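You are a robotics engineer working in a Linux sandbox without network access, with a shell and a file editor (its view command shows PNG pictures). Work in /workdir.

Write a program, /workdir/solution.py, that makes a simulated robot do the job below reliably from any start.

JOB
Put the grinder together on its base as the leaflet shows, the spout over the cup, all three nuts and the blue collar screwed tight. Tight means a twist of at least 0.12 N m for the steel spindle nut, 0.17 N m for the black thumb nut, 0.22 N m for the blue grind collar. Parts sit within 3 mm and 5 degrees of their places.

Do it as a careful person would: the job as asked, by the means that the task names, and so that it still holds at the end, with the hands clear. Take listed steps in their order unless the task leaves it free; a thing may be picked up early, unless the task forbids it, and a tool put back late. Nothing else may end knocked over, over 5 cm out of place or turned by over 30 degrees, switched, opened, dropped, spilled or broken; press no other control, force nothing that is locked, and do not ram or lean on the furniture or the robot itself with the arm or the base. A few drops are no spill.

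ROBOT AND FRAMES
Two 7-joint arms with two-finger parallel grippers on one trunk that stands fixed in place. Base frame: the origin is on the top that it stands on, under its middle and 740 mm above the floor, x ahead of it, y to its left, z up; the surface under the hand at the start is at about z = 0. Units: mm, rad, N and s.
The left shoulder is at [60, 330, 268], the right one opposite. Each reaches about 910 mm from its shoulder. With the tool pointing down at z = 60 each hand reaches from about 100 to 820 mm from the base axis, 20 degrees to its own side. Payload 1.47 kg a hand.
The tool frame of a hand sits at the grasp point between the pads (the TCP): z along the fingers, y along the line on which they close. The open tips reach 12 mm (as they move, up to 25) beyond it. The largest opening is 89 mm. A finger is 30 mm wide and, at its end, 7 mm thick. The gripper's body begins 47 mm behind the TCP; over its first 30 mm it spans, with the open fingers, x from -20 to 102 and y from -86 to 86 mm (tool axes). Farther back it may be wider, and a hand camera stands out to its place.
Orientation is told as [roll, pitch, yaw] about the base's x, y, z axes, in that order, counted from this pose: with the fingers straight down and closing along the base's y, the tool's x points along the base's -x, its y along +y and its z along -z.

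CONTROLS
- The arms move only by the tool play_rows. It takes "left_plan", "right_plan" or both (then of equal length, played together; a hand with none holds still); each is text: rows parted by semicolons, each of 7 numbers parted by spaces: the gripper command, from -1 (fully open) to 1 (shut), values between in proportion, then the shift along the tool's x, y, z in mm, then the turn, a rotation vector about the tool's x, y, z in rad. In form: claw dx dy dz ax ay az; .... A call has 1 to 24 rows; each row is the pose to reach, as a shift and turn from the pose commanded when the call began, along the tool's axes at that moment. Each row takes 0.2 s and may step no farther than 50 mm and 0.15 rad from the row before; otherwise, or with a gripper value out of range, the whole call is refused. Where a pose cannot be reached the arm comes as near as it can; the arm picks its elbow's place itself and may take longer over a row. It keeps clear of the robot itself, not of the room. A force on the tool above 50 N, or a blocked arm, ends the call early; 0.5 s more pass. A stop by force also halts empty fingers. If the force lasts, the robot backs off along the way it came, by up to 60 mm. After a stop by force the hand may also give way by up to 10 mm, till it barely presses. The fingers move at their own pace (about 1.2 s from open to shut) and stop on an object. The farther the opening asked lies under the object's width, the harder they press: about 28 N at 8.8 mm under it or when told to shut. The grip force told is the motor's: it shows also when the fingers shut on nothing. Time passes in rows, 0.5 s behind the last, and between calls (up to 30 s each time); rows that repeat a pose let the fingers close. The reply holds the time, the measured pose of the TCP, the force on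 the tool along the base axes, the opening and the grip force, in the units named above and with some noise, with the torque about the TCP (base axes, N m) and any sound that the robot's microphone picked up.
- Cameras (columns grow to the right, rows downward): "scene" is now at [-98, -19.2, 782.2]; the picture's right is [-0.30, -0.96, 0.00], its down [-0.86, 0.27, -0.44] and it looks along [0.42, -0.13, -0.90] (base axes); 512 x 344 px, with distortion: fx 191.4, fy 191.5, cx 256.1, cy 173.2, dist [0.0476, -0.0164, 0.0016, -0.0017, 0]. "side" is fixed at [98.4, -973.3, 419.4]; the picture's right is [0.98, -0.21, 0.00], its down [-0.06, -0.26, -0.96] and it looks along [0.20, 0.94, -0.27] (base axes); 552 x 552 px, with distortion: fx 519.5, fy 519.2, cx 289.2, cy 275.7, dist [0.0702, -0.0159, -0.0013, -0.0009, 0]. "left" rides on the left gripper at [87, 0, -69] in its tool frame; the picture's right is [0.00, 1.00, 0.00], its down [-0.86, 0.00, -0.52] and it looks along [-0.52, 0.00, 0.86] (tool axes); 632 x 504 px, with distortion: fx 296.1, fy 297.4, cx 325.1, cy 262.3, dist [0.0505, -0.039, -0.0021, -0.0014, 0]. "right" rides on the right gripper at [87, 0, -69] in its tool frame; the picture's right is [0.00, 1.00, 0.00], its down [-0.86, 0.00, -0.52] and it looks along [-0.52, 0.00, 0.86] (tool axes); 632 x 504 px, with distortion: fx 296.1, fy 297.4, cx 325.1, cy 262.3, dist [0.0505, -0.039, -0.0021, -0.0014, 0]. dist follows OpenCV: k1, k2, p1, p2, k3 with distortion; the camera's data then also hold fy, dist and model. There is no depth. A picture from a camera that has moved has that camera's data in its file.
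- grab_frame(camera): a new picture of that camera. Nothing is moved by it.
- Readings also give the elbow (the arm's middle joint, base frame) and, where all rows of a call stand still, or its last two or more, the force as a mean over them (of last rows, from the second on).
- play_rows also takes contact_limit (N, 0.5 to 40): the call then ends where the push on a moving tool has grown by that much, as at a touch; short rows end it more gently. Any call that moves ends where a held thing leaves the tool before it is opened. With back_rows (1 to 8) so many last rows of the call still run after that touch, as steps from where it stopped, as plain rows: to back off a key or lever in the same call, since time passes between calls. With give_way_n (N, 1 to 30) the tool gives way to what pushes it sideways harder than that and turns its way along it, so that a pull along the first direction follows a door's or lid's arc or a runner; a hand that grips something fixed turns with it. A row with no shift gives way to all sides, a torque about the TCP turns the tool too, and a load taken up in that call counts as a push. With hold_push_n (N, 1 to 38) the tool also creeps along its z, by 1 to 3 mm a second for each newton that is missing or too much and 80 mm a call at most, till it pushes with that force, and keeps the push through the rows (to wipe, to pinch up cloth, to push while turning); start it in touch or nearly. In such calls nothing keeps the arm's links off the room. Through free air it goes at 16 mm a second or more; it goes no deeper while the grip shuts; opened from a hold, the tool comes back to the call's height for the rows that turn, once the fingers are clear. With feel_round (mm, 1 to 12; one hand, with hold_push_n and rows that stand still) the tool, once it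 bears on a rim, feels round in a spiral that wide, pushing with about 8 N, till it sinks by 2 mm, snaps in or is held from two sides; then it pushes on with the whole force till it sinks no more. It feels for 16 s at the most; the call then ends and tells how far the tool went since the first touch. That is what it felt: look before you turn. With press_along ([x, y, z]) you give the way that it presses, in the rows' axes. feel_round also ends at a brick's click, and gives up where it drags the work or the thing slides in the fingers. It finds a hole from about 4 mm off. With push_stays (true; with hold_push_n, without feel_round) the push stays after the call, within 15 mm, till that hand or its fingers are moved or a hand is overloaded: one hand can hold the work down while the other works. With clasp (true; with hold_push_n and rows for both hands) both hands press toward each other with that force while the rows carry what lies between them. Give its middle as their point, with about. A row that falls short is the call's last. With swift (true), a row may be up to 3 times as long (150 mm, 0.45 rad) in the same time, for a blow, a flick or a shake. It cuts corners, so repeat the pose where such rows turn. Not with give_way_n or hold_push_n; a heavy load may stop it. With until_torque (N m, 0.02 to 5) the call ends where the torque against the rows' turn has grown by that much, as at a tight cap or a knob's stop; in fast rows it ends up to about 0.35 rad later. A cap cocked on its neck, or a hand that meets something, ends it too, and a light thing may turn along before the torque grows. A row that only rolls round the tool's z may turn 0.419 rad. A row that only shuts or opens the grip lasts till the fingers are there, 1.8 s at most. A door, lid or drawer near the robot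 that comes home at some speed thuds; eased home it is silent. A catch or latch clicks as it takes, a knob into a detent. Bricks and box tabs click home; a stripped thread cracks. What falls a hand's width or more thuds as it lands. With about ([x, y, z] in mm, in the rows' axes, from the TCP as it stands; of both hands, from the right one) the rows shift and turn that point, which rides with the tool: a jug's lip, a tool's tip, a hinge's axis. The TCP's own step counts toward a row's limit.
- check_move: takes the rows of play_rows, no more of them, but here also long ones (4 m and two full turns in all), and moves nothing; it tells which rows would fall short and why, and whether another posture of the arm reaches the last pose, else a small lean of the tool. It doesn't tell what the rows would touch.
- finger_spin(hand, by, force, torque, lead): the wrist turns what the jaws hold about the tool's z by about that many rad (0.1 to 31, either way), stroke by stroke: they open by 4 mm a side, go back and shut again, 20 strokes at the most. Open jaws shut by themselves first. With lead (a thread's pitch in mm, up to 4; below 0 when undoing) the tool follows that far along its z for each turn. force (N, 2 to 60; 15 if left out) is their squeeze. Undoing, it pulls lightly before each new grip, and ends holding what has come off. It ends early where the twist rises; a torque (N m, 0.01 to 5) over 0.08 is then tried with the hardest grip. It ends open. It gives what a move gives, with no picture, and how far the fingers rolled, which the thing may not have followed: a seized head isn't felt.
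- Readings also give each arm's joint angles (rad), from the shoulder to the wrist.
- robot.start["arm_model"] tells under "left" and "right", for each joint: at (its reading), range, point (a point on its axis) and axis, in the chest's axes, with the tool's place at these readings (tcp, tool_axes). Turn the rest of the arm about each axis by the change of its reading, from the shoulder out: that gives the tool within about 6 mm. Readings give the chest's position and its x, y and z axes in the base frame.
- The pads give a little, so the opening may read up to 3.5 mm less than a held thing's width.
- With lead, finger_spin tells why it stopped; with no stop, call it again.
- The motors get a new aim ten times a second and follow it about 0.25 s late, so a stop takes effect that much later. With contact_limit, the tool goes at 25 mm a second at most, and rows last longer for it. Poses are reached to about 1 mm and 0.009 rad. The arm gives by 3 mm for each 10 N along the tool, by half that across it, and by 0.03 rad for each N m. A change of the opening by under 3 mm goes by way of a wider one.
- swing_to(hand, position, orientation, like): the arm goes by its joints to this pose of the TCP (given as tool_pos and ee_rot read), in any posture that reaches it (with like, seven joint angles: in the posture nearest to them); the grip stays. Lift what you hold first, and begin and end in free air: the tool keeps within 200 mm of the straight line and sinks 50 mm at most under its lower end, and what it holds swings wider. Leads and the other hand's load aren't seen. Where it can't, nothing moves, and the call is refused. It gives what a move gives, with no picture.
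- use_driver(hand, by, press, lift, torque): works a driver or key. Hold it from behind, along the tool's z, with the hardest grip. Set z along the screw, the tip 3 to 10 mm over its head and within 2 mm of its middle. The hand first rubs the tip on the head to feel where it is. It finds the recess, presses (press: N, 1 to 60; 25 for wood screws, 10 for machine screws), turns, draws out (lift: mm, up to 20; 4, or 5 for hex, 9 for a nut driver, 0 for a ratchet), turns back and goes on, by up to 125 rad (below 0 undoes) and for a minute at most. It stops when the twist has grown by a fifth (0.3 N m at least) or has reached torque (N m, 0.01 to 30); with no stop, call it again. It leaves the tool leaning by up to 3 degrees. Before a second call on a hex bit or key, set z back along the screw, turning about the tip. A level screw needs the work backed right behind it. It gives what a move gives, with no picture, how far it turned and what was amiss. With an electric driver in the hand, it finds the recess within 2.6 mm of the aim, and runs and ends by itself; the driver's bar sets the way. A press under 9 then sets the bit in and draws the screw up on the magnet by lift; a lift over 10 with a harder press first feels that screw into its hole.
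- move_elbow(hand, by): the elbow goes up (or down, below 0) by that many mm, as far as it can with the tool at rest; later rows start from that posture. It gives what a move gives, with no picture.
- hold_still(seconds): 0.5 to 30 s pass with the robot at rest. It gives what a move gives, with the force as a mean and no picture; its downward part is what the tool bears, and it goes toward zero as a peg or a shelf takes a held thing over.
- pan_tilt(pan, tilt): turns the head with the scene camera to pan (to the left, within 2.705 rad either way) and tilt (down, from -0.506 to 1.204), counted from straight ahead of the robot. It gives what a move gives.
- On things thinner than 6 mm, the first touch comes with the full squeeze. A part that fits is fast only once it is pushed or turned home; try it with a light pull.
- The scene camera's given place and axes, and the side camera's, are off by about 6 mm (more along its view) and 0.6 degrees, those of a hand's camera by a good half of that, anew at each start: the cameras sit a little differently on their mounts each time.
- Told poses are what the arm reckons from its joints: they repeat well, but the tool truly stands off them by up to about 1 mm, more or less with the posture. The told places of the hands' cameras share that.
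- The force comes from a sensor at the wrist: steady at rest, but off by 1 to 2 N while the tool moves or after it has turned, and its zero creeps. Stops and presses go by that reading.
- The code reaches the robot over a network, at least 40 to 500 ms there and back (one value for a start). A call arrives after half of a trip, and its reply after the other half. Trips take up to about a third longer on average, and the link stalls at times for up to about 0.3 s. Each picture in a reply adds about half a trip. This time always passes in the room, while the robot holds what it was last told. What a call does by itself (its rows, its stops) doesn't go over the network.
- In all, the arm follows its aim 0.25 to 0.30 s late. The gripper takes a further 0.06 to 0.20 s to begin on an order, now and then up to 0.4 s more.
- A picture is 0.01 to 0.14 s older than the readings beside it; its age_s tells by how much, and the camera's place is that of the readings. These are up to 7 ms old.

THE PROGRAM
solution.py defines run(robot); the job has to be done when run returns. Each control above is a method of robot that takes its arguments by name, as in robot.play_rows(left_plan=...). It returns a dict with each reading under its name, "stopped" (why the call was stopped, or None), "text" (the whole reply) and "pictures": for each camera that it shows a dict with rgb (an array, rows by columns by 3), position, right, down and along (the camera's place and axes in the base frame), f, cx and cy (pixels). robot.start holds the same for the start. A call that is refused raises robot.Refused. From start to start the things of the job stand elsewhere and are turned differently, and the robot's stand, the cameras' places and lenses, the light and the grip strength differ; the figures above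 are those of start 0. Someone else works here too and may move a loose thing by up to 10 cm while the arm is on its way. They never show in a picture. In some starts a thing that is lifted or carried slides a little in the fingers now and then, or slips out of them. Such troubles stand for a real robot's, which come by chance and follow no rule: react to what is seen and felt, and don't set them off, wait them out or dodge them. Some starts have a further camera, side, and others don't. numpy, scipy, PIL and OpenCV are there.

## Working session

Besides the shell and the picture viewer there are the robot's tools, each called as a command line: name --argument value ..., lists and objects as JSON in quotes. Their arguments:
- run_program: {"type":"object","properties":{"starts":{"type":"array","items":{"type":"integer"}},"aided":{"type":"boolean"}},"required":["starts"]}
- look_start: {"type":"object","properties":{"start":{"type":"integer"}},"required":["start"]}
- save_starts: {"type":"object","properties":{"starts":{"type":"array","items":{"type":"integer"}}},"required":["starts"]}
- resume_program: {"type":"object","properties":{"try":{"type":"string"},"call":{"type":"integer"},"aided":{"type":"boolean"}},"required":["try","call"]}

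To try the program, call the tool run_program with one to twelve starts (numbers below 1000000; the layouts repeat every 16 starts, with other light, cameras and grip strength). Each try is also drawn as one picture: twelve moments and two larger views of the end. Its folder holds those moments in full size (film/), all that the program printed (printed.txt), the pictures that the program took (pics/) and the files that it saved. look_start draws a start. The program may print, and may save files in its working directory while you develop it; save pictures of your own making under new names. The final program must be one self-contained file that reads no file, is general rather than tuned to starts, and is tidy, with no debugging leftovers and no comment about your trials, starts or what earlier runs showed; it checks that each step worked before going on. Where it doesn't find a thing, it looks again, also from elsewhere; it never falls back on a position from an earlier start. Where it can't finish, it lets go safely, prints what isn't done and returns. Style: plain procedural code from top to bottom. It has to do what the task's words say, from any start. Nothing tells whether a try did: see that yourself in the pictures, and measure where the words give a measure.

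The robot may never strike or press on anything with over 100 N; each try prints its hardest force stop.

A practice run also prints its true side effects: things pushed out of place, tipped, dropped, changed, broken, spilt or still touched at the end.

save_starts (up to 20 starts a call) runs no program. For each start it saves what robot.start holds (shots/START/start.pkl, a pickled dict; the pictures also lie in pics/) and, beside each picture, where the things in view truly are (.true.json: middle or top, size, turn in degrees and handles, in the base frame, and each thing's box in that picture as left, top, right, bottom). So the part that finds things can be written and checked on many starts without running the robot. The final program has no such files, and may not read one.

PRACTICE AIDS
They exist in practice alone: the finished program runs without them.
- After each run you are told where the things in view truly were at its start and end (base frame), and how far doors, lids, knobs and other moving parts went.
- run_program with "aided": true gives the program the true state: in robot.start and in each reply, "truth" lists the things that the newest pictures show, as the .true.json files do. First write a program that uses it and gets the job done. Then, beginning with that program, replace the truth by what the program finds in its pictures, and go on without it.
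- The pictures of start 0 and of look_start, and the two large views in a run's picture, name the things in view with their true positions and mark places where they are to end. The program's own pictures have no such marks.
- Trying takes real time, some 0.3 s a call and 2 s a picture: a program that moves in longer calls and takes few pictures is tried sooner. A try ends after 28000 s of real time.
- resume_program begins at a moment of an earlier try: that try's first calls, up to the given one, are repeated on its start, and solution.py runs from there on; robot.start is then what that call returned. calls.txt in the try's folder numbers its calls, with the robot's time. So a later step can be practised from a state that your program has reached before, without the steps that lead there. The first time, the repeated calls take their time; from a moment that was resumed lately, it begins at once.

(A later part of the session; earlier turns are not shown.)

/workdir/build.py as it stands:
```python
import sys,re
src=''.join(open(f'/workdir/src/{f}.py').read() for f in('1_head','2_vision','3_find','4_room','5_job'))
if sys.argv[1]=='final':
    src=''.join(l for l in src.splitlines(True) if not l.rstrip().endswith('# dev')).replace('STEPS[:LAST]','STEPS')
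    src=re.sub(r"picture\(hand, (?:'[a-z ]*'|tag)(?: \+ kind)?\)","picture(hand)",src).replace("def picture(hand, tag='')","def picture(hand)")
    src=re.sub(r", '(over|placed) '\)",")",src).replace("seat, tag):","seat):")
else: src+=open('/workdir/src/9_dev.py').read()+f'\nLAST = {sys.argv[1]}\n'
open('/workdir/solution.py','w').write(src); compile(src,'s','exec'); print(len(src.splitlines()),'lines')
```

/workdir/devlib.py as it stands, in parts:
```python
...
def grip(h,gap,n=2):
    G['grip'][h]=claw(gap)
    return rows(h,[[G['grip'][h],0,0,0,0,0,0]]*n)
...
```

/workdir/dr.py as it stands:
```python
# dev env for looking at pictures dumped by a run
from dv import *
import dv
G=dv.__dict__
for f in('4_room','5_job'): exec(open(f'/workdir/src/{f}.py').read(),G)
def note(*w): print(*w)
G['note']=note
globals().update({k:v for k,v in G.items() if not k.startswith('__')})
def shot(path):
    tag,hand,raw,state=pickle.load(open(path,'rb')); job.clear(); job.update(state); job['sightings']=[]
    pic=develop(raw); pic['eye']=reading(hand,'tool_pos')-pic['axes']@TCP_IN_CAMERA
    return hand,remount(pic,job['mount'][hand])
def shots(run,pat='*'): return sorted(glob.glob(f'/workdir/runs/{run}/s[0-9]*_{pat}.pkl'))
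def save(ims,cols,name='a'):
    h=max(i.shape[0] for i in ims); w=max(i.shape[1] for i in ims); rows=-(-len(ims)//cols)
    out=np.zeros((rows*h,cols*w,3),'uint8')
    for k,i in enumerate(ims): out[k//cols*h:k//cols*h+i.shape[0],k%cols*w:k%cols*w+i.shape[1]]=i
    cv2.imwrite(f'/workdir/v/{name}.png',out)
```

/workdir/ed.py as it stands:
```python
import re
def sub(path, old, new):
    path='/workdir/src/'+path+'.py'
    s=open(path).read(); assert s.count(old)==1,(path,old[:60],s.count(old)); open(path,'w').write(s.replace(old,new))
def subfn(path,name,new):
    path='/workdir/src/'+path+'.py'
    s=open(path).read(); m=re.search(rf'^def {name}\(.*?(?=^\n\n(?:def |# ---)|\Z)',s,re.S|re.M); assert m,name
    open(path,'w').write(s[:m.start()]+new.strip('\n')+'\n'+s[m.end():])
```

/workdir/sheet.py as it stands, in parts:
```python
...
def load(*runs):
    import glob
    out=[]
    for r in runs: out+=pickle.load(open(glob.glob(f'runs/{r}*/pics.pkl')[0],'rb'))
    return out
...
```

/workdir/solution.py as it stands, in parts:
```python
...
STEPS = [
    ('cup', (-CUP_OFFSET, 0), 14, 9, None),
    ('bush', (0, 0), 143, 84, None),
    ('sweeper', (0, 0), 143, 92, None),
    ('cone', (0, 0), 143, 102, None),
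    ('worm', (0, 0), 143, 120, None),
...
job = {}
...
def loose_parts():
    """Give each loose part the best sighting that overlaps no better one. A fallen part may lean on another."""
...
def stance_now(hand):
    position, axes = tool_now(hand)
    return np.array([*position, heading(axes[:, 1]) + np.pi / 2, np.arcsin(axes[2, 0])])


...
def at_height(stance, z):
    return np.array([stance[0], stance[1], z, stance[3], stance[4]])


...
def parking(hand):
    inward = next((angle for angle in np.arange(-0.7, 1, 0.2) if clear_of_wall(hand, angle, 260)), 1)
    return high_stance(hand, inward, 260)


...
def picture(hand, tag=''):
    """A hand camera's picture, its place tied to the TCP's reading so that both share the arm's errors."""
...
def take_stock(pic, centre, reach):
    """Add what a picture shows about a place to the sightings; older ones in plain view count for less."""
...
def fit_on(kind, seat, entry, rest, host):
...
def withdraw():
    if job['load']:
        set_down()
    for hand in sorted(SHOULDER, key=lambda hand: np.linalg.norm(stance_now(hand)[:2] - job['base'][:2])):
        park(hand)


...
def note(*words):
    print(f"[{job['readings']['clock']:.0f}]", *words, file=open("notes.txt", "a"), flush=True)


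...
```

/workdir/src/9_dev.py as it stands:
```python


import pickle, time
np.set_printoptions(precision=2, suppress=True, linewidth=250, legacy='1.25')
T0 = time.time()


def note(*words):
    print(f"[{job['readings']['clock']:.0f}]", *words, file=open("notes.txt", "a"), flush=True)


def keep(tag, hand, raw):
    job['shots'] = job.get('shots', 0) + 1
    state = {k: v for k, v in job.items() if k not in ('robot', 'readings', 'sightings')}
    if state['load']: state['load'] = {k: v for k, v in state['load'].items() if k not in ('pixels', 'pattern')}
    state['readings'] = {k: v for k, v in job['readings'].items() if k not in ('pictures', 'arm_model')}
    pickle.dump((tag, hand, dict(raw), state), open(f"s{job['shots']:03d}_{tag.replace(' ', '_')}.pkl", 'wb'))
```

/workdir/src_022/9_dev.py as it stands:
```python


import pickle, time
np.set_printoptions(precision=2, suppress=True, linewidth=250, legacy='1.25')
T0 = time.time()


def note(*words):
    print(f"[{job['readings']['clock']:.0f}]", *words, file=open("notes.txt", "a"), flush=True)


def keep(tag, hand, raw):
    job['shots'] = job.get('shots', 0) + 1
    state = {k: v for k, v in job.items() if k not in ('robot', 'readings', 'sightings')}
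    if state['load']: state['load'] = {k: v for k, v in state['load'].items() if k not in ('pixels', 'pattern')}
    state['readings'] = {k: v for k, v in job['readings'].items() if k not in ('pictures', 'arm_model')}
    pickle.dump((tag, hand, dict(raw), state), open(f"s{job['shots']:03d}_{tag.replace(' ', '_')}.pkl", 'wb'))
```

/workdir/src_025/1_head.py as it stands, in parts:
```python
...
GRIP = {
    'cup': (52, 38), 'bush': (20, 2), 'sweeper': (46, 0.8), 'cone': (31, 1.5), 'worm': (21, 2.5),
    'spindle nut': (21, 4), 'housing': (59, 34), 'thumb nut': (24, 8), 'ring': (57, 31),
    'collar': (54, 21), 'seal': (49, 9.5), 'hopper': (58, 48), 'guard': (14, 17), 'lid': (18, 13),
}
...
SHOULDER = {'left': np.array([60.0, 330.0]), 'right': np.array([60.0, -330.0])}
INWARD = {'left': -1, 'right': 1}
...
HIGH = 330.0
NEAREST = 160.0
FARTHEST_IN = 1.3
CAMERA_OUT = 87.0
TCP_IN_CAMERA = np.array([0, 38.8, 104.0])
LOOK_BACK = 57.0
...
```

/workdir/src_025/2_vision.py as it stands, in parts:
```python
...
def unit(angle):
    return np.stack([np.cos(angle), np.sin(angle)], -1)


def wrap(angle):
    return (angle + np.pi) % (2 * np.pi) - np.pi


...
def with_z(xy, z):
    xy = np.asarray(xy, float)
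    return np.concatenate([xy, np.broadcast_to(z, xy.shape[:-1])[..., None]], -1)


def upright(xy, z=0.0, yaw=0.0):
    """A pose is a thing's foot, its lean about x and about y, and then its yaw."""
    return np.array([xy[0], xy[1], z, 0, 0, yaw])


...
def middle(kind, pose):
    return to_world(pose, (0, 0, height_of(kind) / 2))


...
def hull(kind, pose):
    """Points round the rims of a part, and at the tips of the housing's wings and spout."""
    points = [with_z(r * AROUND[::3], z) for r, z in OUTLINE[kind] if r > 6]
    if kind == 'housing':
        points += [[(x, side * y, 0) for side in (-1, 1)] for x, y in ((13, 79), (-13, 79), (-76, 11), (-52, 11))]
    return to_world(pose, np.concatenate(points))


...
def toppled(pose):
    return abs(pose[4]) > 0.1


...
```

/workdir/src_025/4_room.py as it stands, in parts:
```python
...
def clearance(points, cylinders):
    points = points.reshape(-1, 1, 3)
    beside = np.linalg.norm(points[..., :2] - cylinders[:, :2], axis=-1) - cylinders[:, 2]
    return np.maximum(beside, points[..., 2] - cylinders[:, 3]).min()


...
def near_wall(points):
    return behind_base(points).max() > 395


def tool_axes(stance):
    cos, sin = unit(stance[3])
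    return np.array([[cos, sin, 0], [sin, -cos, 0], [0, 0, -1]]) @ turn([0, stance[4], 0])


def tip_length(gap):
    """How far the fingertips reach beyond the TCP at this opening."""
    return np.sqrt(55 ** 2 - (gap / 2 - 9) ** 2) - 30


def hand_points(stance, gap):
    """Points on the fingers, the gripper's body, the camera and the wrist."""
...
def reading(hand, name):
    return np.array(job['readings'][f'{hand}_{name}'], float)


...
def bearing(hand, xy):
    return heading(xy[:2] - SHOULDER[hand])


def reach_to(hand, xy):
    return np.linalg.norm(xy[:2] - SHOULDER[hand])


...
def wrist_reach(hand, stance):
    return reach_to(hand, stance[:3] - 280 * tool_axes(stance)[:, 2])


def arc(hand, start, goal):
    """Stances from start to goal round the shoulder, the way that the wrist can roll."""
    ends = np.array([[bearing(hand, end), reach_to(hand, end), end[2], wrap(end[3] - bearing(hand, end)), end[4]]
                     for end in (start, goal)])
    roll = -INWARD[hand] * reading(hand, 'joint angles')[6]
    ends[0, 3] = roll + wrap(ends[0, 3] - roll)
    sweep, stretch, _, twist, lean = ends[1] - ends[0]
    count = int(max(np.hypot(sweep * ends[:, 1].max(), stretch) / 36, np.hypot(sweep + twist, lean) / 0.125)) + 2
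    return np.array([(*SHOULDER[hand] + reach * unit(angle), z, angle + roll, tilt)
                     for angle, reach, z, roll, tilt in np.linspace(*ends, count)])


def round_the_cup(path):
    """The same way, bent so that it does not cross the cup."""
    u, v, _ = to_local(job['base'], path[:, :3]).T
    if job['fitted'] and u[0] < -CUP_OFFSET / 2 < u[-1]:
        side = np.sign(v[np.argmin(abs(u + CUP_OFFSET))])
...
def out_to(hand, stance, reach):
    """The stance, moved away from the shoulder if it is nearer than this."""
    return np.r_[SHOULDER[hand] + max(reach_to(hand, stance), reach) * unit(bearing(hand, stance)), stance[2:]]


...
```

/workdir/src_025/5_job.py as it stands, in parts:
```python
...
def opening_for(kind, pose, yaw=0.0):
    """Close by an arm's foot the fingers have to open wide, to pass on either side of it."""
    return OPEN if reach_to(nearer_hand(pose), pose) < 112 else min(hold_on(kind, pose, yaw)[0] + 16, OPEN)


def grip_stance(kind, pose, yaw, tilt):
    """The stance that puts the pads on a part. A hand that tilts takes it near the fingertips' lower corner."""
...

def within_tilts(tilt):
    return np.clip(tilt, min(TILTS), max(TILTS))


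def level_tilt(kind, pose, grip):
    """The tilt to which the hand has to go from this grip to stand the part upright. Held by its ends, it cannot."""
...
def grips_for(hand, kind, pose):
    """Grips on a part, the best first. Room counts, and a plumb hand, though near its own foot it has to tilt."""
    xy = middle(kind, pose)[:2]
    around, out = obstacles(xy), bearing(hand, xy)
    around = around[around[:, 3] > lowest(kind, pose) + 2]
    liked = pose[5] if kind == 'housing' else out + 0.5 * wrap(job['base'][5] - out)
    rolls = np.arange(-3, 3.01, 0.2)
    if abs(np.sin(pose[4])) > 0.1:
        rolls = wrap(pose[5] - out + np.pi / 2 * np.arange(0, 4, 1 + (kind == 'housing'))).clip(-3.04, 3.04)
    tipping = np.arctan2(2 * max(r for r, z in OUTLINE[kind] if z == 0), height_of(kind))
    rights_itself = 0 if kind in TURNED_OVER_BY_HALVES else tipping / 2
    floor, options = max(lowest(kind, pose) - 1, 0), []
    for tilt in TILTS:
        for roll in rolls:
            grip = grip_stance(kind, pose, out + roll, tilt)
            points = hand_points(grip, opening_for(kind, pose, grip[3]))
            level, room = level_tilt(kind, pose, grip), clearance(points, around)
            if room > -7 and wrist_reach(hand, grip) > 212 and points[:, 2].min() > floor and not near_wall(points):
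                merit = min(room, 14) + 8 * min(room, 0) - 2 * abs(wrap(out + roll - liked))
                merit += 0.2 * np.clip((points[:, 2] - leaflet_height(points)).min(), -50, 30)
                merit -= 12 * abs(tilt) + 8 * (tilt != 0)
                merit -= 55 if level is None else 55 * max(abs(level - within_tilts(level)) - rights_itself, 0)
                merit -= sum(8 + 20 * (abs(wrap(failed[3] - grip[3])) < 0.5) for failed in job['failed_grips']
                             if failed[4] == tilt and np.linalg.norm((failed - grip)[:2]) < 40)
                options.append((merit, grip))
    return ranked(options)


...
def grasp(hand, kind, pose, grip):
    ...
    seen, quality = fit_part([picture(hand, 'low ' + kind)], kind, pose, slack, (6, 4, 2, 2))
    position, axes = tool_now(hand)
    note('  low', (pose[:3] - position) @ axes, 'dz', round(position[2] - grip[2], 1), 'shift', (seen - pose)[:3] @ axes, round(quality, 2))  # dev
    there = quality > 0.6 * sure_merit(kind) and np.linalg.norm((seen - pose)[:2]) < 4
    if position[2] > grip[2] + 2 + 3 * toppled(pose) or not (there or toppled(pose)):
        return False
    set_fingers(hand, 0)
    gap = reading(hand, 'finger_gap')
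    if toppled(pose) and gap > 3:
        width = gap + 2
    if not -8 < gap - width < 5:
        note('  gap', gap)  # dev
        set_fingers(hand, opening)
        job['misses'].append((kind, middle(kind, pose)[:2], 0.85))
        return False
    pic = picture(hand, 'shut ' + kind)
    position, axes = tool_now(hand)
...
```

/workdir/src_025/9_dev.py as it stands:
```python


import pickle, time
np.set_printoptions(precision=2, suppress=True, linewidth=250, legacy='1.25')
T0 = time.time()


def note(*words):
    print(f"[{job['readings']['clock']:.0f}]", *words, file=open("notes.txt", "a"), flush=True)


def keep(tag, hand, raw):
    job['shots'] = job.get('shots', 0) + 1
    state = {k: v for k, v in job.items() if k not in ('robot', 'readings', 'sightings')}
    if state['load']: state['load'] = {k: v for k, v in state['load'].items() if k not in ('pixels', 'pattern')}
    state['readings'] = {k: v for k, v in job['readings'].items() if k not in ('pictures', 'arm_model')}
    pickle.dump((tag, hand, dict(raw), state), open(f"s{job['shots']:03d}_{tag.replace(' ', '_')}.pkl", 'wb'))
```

View /workdir/v/a.png

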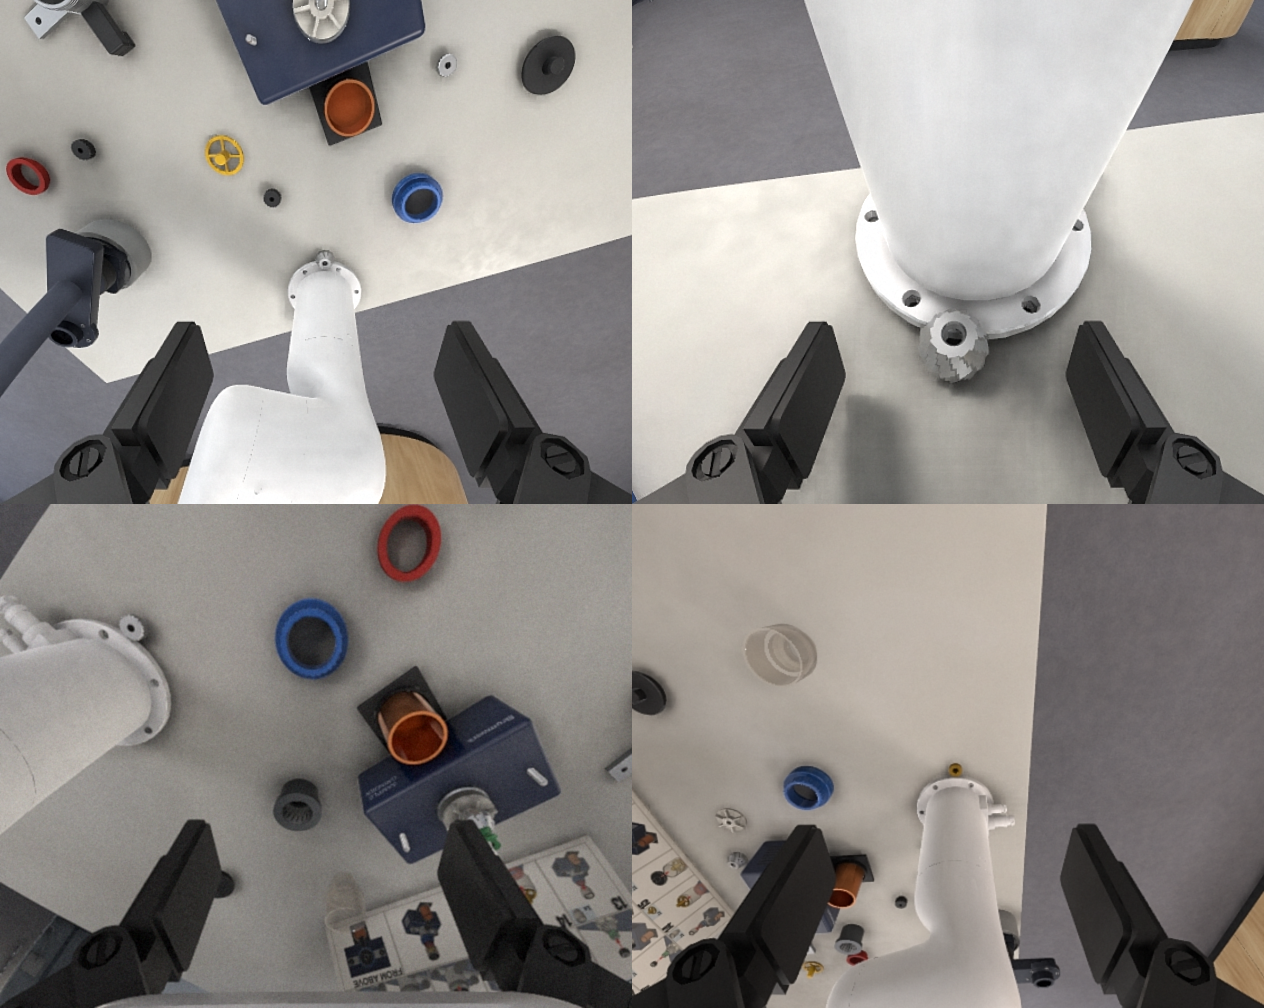

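```bash
cd /workdir; cat > e28.py <<'E'
from ed import *
sub('1_head',"NEAREST = 160.0\n","NEAREST = 160.0\nNEAREST_GRIP = 89.5\nNEAREST_WRIST = 212.0\n")
subfn('4_room','arc','''
def arc(hand, start, goal):
    """Stances from start to goal round the shoulder, the way that the wrist can roll and as far out as it needs."""
    ends = np.array([[bearing(hand, end), reach_to(hand, end), end[2], wrap(end[3] - bearing(hand, end)), end[4]]
                     for end in (start, goal)])
    roll = -INWARD[hand] * reading(hand, 'joint angles')[6]
    ends[0, 3] = roll + wrap(ends[0, 3] - roll)
    sweep, stretch, _, twist, lean = ends[1] - ends[0]
    count = int(max(np.hypot(sweep * ends[:, 1].max(), stretch) / 36, np.hypot(sweep + twist, lean) / 0.125)) + 2
    way = np.linspace(*ends, count)
    for step in way[1:-1]:
        ahead, aside = HAND_LENGTH * np.sin(step[4]) * unit(step[3])
        step[1] = max(step[1], ahead + np.sqrt(max(NEAREST_WRIST ** 2 - aside ** 2, 0)))
    return np.array([(*SHOULDER[hand] + reach * unit(angle), z, angle + roll, tilt)
                     for angle, reach, z, roll, tilt in way])
''')
sub('1_head',"CAMERA_OUT = 87.0\n","HAND_LENGTH = 280.0\nCAMERA_OUT = 87.0\n")
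sub('4_room',"stance[:3] - 280 * tool_axes","stance[:3] - HAND_LENGTH * tool_axes")
sub('5_job','''            grip = grip_stance(kind, pose, out + roll, tilt)
            points = hand_points(grip, opening_for(kind, pose, grip[3]))
            level, room = level_tilt(kind, pose, grip), clearance(points, around)
            if room > -7 and wrist_reach(hand, grip) > 212 and points[:, 2].min() > floor and not near_wall(points):
                merit = min(room, 14) + 8 * min(room, 0) - 2 * abs(wrap(out + roll - liked))
''','''            grip = out_to(hand, grip_stance(kind, pose, out + roll, tilt), NEAREST_GRIP)
            points = hand_points(grip, opening_for(kind, pose, grip[3]))
            level, room = level_tilt(kind, pose, grip), clearance(points, around)
            free = room > -7 and points[:, 2].min() > floor and not near_wall(points)
            if free and wrist_reach(hand, grip) > NEAREST_WRIST:
                merit = min(room, 14) + 8 * min(room, 0) - 2 * abs(wrap(out + roll - liked))
                if reach_to(hand, grip) < NEAREST_GRIP + 5:
                    merit -= 40 * abs(np.sin(roll)) + 10 * max(4 - bite(kind, pose, grip), 0)
''')
sub('5_job','''def within_tilts(tilt):''','''def bite(kind, pose, grip):
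    """How much of a part's height, over its middle, lies between the pads."""
    top = with_z(middle(kind, pose)[:2], hull(kind, pose)[:, 2].max())
    return (tip_length(GRIP[kind][0]) - (top - grip[:3]) @ tool_axes(grip)[:, 2]) / np.cos(grip[4])


def within_tilts(tilt):''')
sub('5_job',"    if toppled(pose) and gap > 3:","    if (toppled(pose) or grip[4]) and gap > 3:")
E
python3 e28.py; cat > t_g.py <<'E'
from dr import *
hand,pic=shot('runs/025_start52/s044_close_cone.pkl')
for kind,xy in (('cone',(120.4,-302.1)),('spindle nut',(44.1,-255.8)),('bush',(55,-403)),('worm',(117,-244)),('worm',(157,-292)),('sweeper',(145,-330)),('lid',(152,-330)),('ring',(145,-330)),('thumb nut',(130,-330)),('bush',(128,-330)),('hopper',(145,-330)),('guard',(145,-330)),('seal',(145,-330))):
    pose=upright(np.array(xy,float),0,0); gs=grips_for('right',kind,pose)
    print(kind,round(reach_to('right',pose)),[(round(wrap(g[3]-bearing('right',pose)),1),g[4],round(reach_to('right',g),1),round(bite(kind,pose,g),1)) for g in gs[:5]])
E
python3 t_g.py
```

```text
cone 67 [(np.float64(0.0), np.float64(-0.6), np.float64(89.5), np.float64(2.8)), (np.float64(0.2), np.float64(-0.6), np.float64(89.5), np.float64(3.0)), (np.float64(-0.2), np.float64(-0.6), np.float64(89.5), np.float64(3.0)), (np.float64(0.4), np.float64(-0.6), np.float64(89.5), np.float64(3.6)), (np.float64(-0.4), np.float64(-0.6), np.float64(89.5), np.float64(3.6))]
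spindle nut 76 [(np.float64(0.0), np.float64(-0.6), np.float64(89.5), np.float64(1.9)), (np.float64(-2.8), np.float64(0.9), np.float64(89.5), np.float64(5.5)), (np.float64(-2.8), np.float64(1.1), np.float64(89.5), np.float64(12.6)), (np.float64(2.8), np.float64(0.9), np.float64(89.5), np.float64(5.5)), (np.float64(-0.2), np.float64(-0.6), np.float64(89.5), np.float64(1.9))]
bush 73 [(np.float64(3.0), np.float64(1.1), np.float64(89.5), np.float64(5.2)), (np.float64(-3.0), np.float64(1.1), np.float64(89.5), np.float64(5.2)), (np.float64(2.8), np.float64(1.1), np.float64(89.5), np.float64(4.6)), (np.float64(-2.8), np.float64(1.1), np.float64(89.5), np.float64(4.6)), (np.float64(2.6), np.float64(1.1), np.float64(89.5), np.float64(3.6))]
worm 103 [(np.float64(-0.2), np.float64(-0.45), np.float64(104.2), np.float64(8.7)), (np.float64(0.0), np.float64(-0.45), np.float64(104.3), np.float64(8.7)), (np.float64(-0.4), np.float64(-0.45), np.float64(104.2), np.float64(8.7)), (np.float64(0.2), np.float64(-0.45), np.float64(104.2), np.float64(8.7)), (np.float64(0.4), np.float64(-0.45), np.float64(104.2), np.float64(8.7))]
worm 104 [(np.float64(0.2), np.float64(-0.45), np.float64(105.2), np.float64(8.7)), (np.float64(0.4), np.float64(-0.45), np.float64(105.2), np.float64(8.7)), (np.float64(0.0), np.float64(-0.45), np.float64(105.3), np.float64(8.7)), (np.float64(-0.2), np.float64(-0.45), np.float64(105.2), np.float64(8.7)), (np.float64(-0.4), np.float64(-0.45), np.float64(105.2), np.float64(8.7))]
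sweeper 85 [(np.float64(0.0), np.float64(-0.6), np.float64(89.5), np.float64(7.6)), (np.float64(2.8), np.float64(1.1), np.float64(94.8), np.float64(17.1)), (np.float64(3.0), np.float64(1.1), np.float64(95.2), np.float64(17.1)), (np.float64(0.2), np.float64(-0.6), np.float64(89.5), np.float64(7.6)), (np.float64(-0.2), np.float64(-0.6), np.float64(89.5), np.float64(7.6))]
lid 92 [(np.float64(0.0), np.float64(-0.45), np.float64(93.1), np.float64(11.2)), (np.float64(0.4), np.float64(-0.6), np.float64(95.6), np.float64(11.5)), (np.float64(0.2), np.float64(-0.6), np.float64(95.8), np.float64(11.5)), (np.float64(0.6), np.float64(-0.6), np.float64(95.3), np.float64(11.5)), (np.float64(0.0), np.float64(-0.6), np.float64(95.9), np.float64(11.5))]
ring 85 [(np.float64(0.0), np.float64(-0.6), np.float64(89.5), np.float64(4.7)), (np.float64(0.2), np.float64(-0.6), np.float64(89.5), np.float64(4.7)), (np.float64(-0.2), np.float64(-0.6), np.float64(89.5), np.float64(4.7)), (np.float64(2.6), np.float64(1.3), np.float64(95.0), np.float64(26.5)), (np.float64(2.8), np.float64(1.3), np.float64(95.9), np.float64(26.5))]
thumb nut 70 [(np.float64(3.0), np.float64(1.1), np.float64(89.5), np.float64(-0.1)), (np.float64(-3.0), np.float64(1.1), np.float64(89.5), np.float64(-0.1)), (np.float64(2.8), np.float64(1.1), np.float64(89.5), np.float64(-0.5)), (np.float64(-2.8), np.float64(1.1), np.float64(89.5), np.float64(-0.5)), (np.float64(0.0), np.float64(-0.6), np.float64(89.5), np.float64(-4.2))]
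bush 68 [(np.float64(3.0), np.float64(1.1), np.float64(89.5), np.float64(-4.9)), (np.float64(0.0), np.float64(-0.6), np.float64(89.5), np.float64(-6.5)), (np.float64(-3.0), np.float64(1.1), np.float64(89.5), np.float64(-4.9)), (np.float64(0.2), np.float64(-0.6), np.float64(89.5), np.float64(-6.4)), (np.float64(-0.2), np.float64(-0.6), np.float64(89.5), np.float64(-6.4))]
hopper 85 [(np.float64(0.0), np.float64(-0.6), np.float64(89.5), np.float64(17.7)), (np.float64(0.2), np.float64(-0.6), np.float64(89.5), np.float64(17.7)), (np.float64(-0.2), np.float64(-0.6), np.float64(89.5), np.float64(17.7)), (np.float64(2.6), np.float64(1.3), np.float64(94.9), np.float64(39.5)), (np.float64(2.8), np.float64(1.3), np.float64(95.7), np.float64(39.5))]
guard 85 [(np.float64(0.0), np.float64(-0.6), np.float64(89.5), np.float64(6.1)), (np.float64(0.2), np.float64(-0.6), np.float64(89.5), np.float64(6.1)), (np.float64(-0.2), np.float64(-0.6), np.float64(89.5), np.float64(6.1)), (np.float64(2.6), np.float64(1.1), np.float64(95.4), np.float64(14.9)), (np.float64(2.8), np.float64(1.1), np.float64(96.3), np.float64(14.9))]
seal 85 [(np.float64(0.0), np.float64(-0.6), np.float64(89.5), np.float64(4.7)), (np.float64(0.2), np.float64(-0.6), np.float64(89.5), np.float64(4.7)), (np.float64(-0.2), np.float64(-0.6), np.float64(89.5), np.float64(4.7)), (np.float64(3.0), np.float64(1.1), np.float64(94.9), np.float64(14.4)), (np.float64(-3.0), np.float64(1.1), np.float64(94.9), np.float64(14.4))]
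```

```bash
cd /workdir; cat > e29.py <<'E'
from ed import *
sub('5_job',"grip = out_to(hand, grip_stance(kind, pose, out + roll, tilt), NEAREST_GRIP)","grip = clear_of_foot(hand, kind, grip_stance(kind, pose, out + roll, tilt))")
sub('5_job','''def bite(kind, pose, grip):''','''def clear_of_foot(hand, kind, grip):
    """A grip drawn out till the shut fingers miss the arm's foot, and lowered to make up for it."""
    drawn = out_to(hand, grip, NEAREST_GRIP)
    spare = max(hand_points(grip, GRIP[kind][0])[:, 2].min() - 1, 0)
    return at_height(drawn, grip[2] - min(np.linalg.norm(drawn - grip) * abs(np.tan(grip[4])), spare))


def bite(kind, pose, grip):''')
E
python3 e29.py; python3 t_g.py | sed 's/np.float64//g'
cat > x_res.py <<'E'

def run(robot):
    p = robot.start
    best_ = None
    import glob
    for f in RESUME:
        tag, hand, raw, state = pickle.load(open(f, 'rb'))
        d = np.linalg.norm(np.array(state['readings']['right_tool_pos']) - p['right_tool_pos']) + np.linalg.norm(np.array(state['readings']['left_tool_pos']) - p['left_tool_pos'])
        if best_ is None or d < best_[0]: best_ = (d, state)
    job.update(best_[1]); job.update(robot=robot, readings=robot.start, sightings=[], shots=0, misses=[], failed_grips=[])
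    step = STEPS[len(job['fitted'])]
    hand = min(SHOULDER, key=lambda h: np.linalg.norm(stance_now(h) - parking(h)) < 30)
    pic = picture(hand, 'first')
    take_stock(pic, pic['eye'][:2], 440)
    note('resumed', best_[0], step, [(k, q[:2].round()) for k, q in loose_parts()])
    try:
        fit_on(*step)
        print('done', step[0])
    except RuntimeError as e:
        print('stopped', e)
    withdraw()
E
python3 build.py 15; cat x_res.py >> solution.py; echo "RESUME=['/workdir/runs/025_start52/s044_close_cone.pkl','/workdir/runs/025_start49/s079_close_spindle_nut.pkl']" >> solution.py; sed -n 126,131p runs/025_start52/calls.txt | cut -c1-120;  sed -n 262,267p runs/025_start49/calls.txt | cut -c1-120
```

```text
cone 67 [((0.0), (-0.6), (89.5), (2.8)), ((0.2), (-0.6), (89.5), (3.0)), ((-0.2), (-0.6), (89.5), (3.0)), ((0.4), (-0.6), (89.5), (3.6)), ((-0.4), (-0.6), (89.5), (3.6))]
spindle nut 76 [((0.0), (-0.6), (89.5), (3.9)), ((-0.2), (-0.6), (89.5), (3.9)), ((0.2), (-0.6), (89.5), (3.9)), ((-0.4), (-0.6), (89.5), (4.2)), ((0.4), (-0.6), (89.5), (4.2))]
bush 73 [((3.0), (1.1), (89.5), (5.2)), ((-3.0), (1.1), (89.5), (5.2)), ((2.8), (1.1), (89.5), (4.6)), ((-2.8), (1.1), (89.5), (4.6)), ((2.6), (1.1), (89.5), (3.6))]
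worm 103 [((-0.2), (-0.45), (104.2), (8.7)), ((0.0), (-0.45), (104.3), (8.7)), ((-0.4), (-0.45), (104.2), (8.7)), ((0.2), (-0.45), (104.2), (8.7)), ((0.4), (-0.45), (104.2), (8.7))]
worm 104 [((0.2), (-0.45), (105.2), (8.7)), ((0.4), (-0.45), (105.2), (8.7)), ((0.0), (-0.45), (105.3), (8.7)), ((-0.2), (-0.45), (105.2), (8.7)), ((-0.4), (-0.45), (105.2), (8.7))]
sweeper 85 [((0.0), (-0.6), (89.5), (7.6)), ((2.8), (1.1), (94.8), (17.1)), ((3.0), (1.1), (95.2), (17.1)), ((0.2), (-0.6), (89.5), (7.6)), ((-0.2), (-0.6), (89.5), (7.6))]
lid 92 [((0.0), (-0.45), (93.1), (11.2)), ((0.4), (-0.6), (95.6), (11.5)), ((0.2), (-0.6), (95.8), (11.5)), ((0.6), (-0.6), (95.3), (11.5)), ((0.0), (-0.6), (95.9), (11.5))]
ring 85 [((0.0), (-0.6), (89.5), (6.5)), ((0.2), (-0.6), (89.5), (6.5)), ((-0.2), (-0.6), (89.5), (6.5)), ((2.6), (1.3), (95.0), (26.5)), ((2.8), (1.3), (95.9), (26.5))]
thumb nut 70 [((3.0), (1.1), (89.5), (5.9)), ((-3.0), (1.1), (89.5), (5.9)), ((0.0), (-0.6), (89.5), (1.8)), ((2.8), (1.1), (89.5), (5.5)), ((0.2), (-0.6), (89.5), (2.0))]
bush 68 [((3.0), (1.1), (89.5), (-4.9)), ((0.0), (-0.6), (89.5), (-6.5)), ((-3.0), (1.1), (89.5), (-4.9)), ((0.2), (-0.6), (89.5), (-6.4)), ((-0.2), (-0.6), (89.5), (-6.4))]
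hopper 85 [((0.0), (-0.6), (89.5), (19.5)), ((0.2), (-0.6), (89.5), (19.5)), ((-0.2), (-0.6), (89.5), (19.5)), ((2.6), (1.3), (94.9), (39.5)), ((2.8), (1.3), (95.7), (39.5))]
guard 85 [((0.0), (-0.6), (89.5), (6.5)), ((0.2), (-0.6), (89.5), (6.5)), ((-0.2), (-0.6), (89.5), (6.5)), ((2.6), (1.1), (95.4), (14.9)), ((2.8), (1.1), (96.3), (14.9))]
seal 85 [((0.0), (-0.6), (89.5), (6.0)), ((0.2), (-0.6), (89.5), (6.0)), ((-0.2), (-0.6), (89.5), (6.0)), ((3.0), (1.1), (94.9), (14.4)), ((-3.0), (1.1), (94.9), (14.4))]
1705 lines
126 218.8 s grab_frame
127 220.8 s play_rows
128 221.0 s grab_frame
129 223.7 s play_rows
130 223.8 s grab_frame
131 224.7 s check_move
262 467.0 s play_rows
263 467.1 s grab_frame
264 471.6 s play_rows
265 471.7 s grab_frame
266 472.6 s check_move
267 472.8 s check_move
```

resume_program --try "025_start52" --call 130

```text
start 52: the program ran to its end; ended at 452 s after 105 calls; force stops 0; side effects: none; picture: runs/028_start52/film.png
truly, at the start (base frame, mm): copper grounds cup middle [112.0, -20.0, 29.0], turned -94.0 degrees; brass bush middle [127.0, -200.0, 4.0], turned -108.0 degrees; white sweeper wheel middle [366.0, -487.0, 5.0], turned 32.0 degrees; cone burr middle [192.0, -304.0, 9.0], turned 60.0 degrees; green feed worm middle [652.0, -193.0, 6.0], turned -132.0 degrees; burr housing middle [305.0, 51.0, 28.0], turned -38.0 degrees; grey ring burr middle [410.0, -43.0, 19.0], turned -91.0 degrees; red throat seal middle [74.0, 116.0, 8.0], turned 155.0 degrees; clear bean hopper middle [498.0, -115.0, 34.0], turned 43.0 degrees; yellow finger guard middle [209.0, -115.0, 13.0], turned -65.0 degrees; black hopper lid middle [461.0, -428.0, 13.0], turned 177.0 degrees; steel spindle nut middle [412.0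, -322.0, 7.0], turned 21.0 degrees; black thumb nut middle [142.0, 49.0, 8.0], turned 53.0 degrees; black thumb nut middle [183.0, -192.0, 8.0], turned 106.0 degrees; blue grind collar middle [268.0, -379.0, 16.0], turned 165.0 degrees; leaflet middle [635.0, 21.0, 133.0], turned -44.0 degrees
truly, at the end (base frame, mm): copper grounds cup middle [330.0, -235.0, 38.0], turned 84.0 degrees; brass bush middle [389.0, -177.0, 88.0], turned -104.0 degrees; white sweeper wheel middle [389.0, -176.0, 97.0], turned 69.0 degrees; cone burr middle [114.0, -307.0, 9.0], turned 63.0 degrees; green feed worm middle [652.0, -193.0, 6.0], turned -132.0 degrees; burr housing middle [305.0, 51.0, 28.0], turned -38.0 degrees; grey ring burr middle [410.0, -43.0, 19.0], turned -91.0 degrees; red throat seal middle [74.0, 116.0, 8.0], turned 155.0 degrees; clear bean hopper middle [498.0, -115.0, 34.0], turned 43.0 degrees; yellow finger guard middle [209.0, -115.0, 13.0], turned -65.0 degrees; black hopper lid middle [461.0, -428.0, 13.0], turned 177.0 degrees; steel spindle nut middle [412.0, -322.0, 7.0], turned 21.0 degrees; black thumb nut middle [142.0, 49.0, 8.0], turned 53.0 degrees; black thumb nut middle [183.0, -192.0, 8.0], turned 106.0 degrees; blue grind collar middle [268.0, -379.0, 16.0], turned 165.0 degrees
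stopped the cone could not be made out or reached
```

resume_program --try "025_start49" --call 265

```text
start 49: the program ran to its end; ended at 750 s after 167 calls; force stops 0; side effects: none; picture: runs/029_start49/film.png
truly, at the start (base frame, mm): copper grounds cup middle [285.0, 77.0, 29.0], turned 59.0 degrees; brass bush middle [373.0, -267.0, 4.0], turned 113.0 degrees; white sweeper wheel middle [192.0, -248.0, 5.0], turned 43.0 degrees; cone burr middle [477.0, -137.0, 9.0], turned 49.0 degrees; green feed worm middle [197.0, -354.0, 6.0], turned -36.0 degrees; burr housing middle [445.0, 132.0, 28.0], turned -72.0 degrees; grey ring burr middle [284.0, -259.0, 19.0], turned -4.0 degrees; red throat seal middle [142.0, -27.0, 8.0], turned -51.0 degrees; clear bean hopper middle [450.0, -307.0, 34.0], turned -88.0 degrees; yellow finger guard middle [321.0, 185.0, 13.0], turned 95.0 degrees; black hopper lid middle [334.0, -465.0, 13.0], turned -43.0 degrees; steel spindle nut middle [110.0, -223.0, 7.0], turned -130.0 degrees; black thumb nut middle [395.0, 345.0, 8.0], turned 116.0 degrees; black thumb nut middle [315.0, 275.0, 8.0], turned -144.0 degrees; blue grind collar middle [150.0, -132.0, 16.0], turned -18.0 degrees; grinder base middle [315.0, -100.0, 72.0], turned -90.0 degrees
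truly, at the end (base frame, mm): copper grounds cup middle [266.0, -100.0, 38.0], turned -95.0 degrees; brass bush middle [350.0, -100.0, 88.0], turned 89.0 degrees; white sweeper wheel middle [350.0, -100.0, 97.0], turned 21.0 degrees; cone burr middle [350.0, -100.0, 111.0], turned 1.0 degrees; green feed worm middle [350.0, -100.0, 126.0], turned -25.0 degrees; burr housing middle [445.0, 132.0, 28.0], turned -72.0 degrees; grey ring burr middle [284.0, -259.0, 19.0], turned -4.0 degrees; red throat seal middle [142.0, -27.0, 8.0], turned -51.0 degrees; clear bean hopper middle [450.0, -307.0, 34.0], turned -88.0 degrees; yellow finger guard middle [321.0, 185.0, 13.0], turned 95.0 degrees; black hopper lid middle [334.0, -465.0, 13.0], turned -43.0 degrees; steel spindle nut middle [45.0, -257.0, 7.0], turned -124.0 degrees; black thumb nut middle [395.0, 345.0, 8.0], turned 116.0 degrees; black thumb nut middle [315.0, 275.0, 8.0], turned -144.0 degrees; blue grind collar middle [150.0, -132.0, 16.0], turned -18.0 degrees
stopped the spindle nut could not be made out or reached
```

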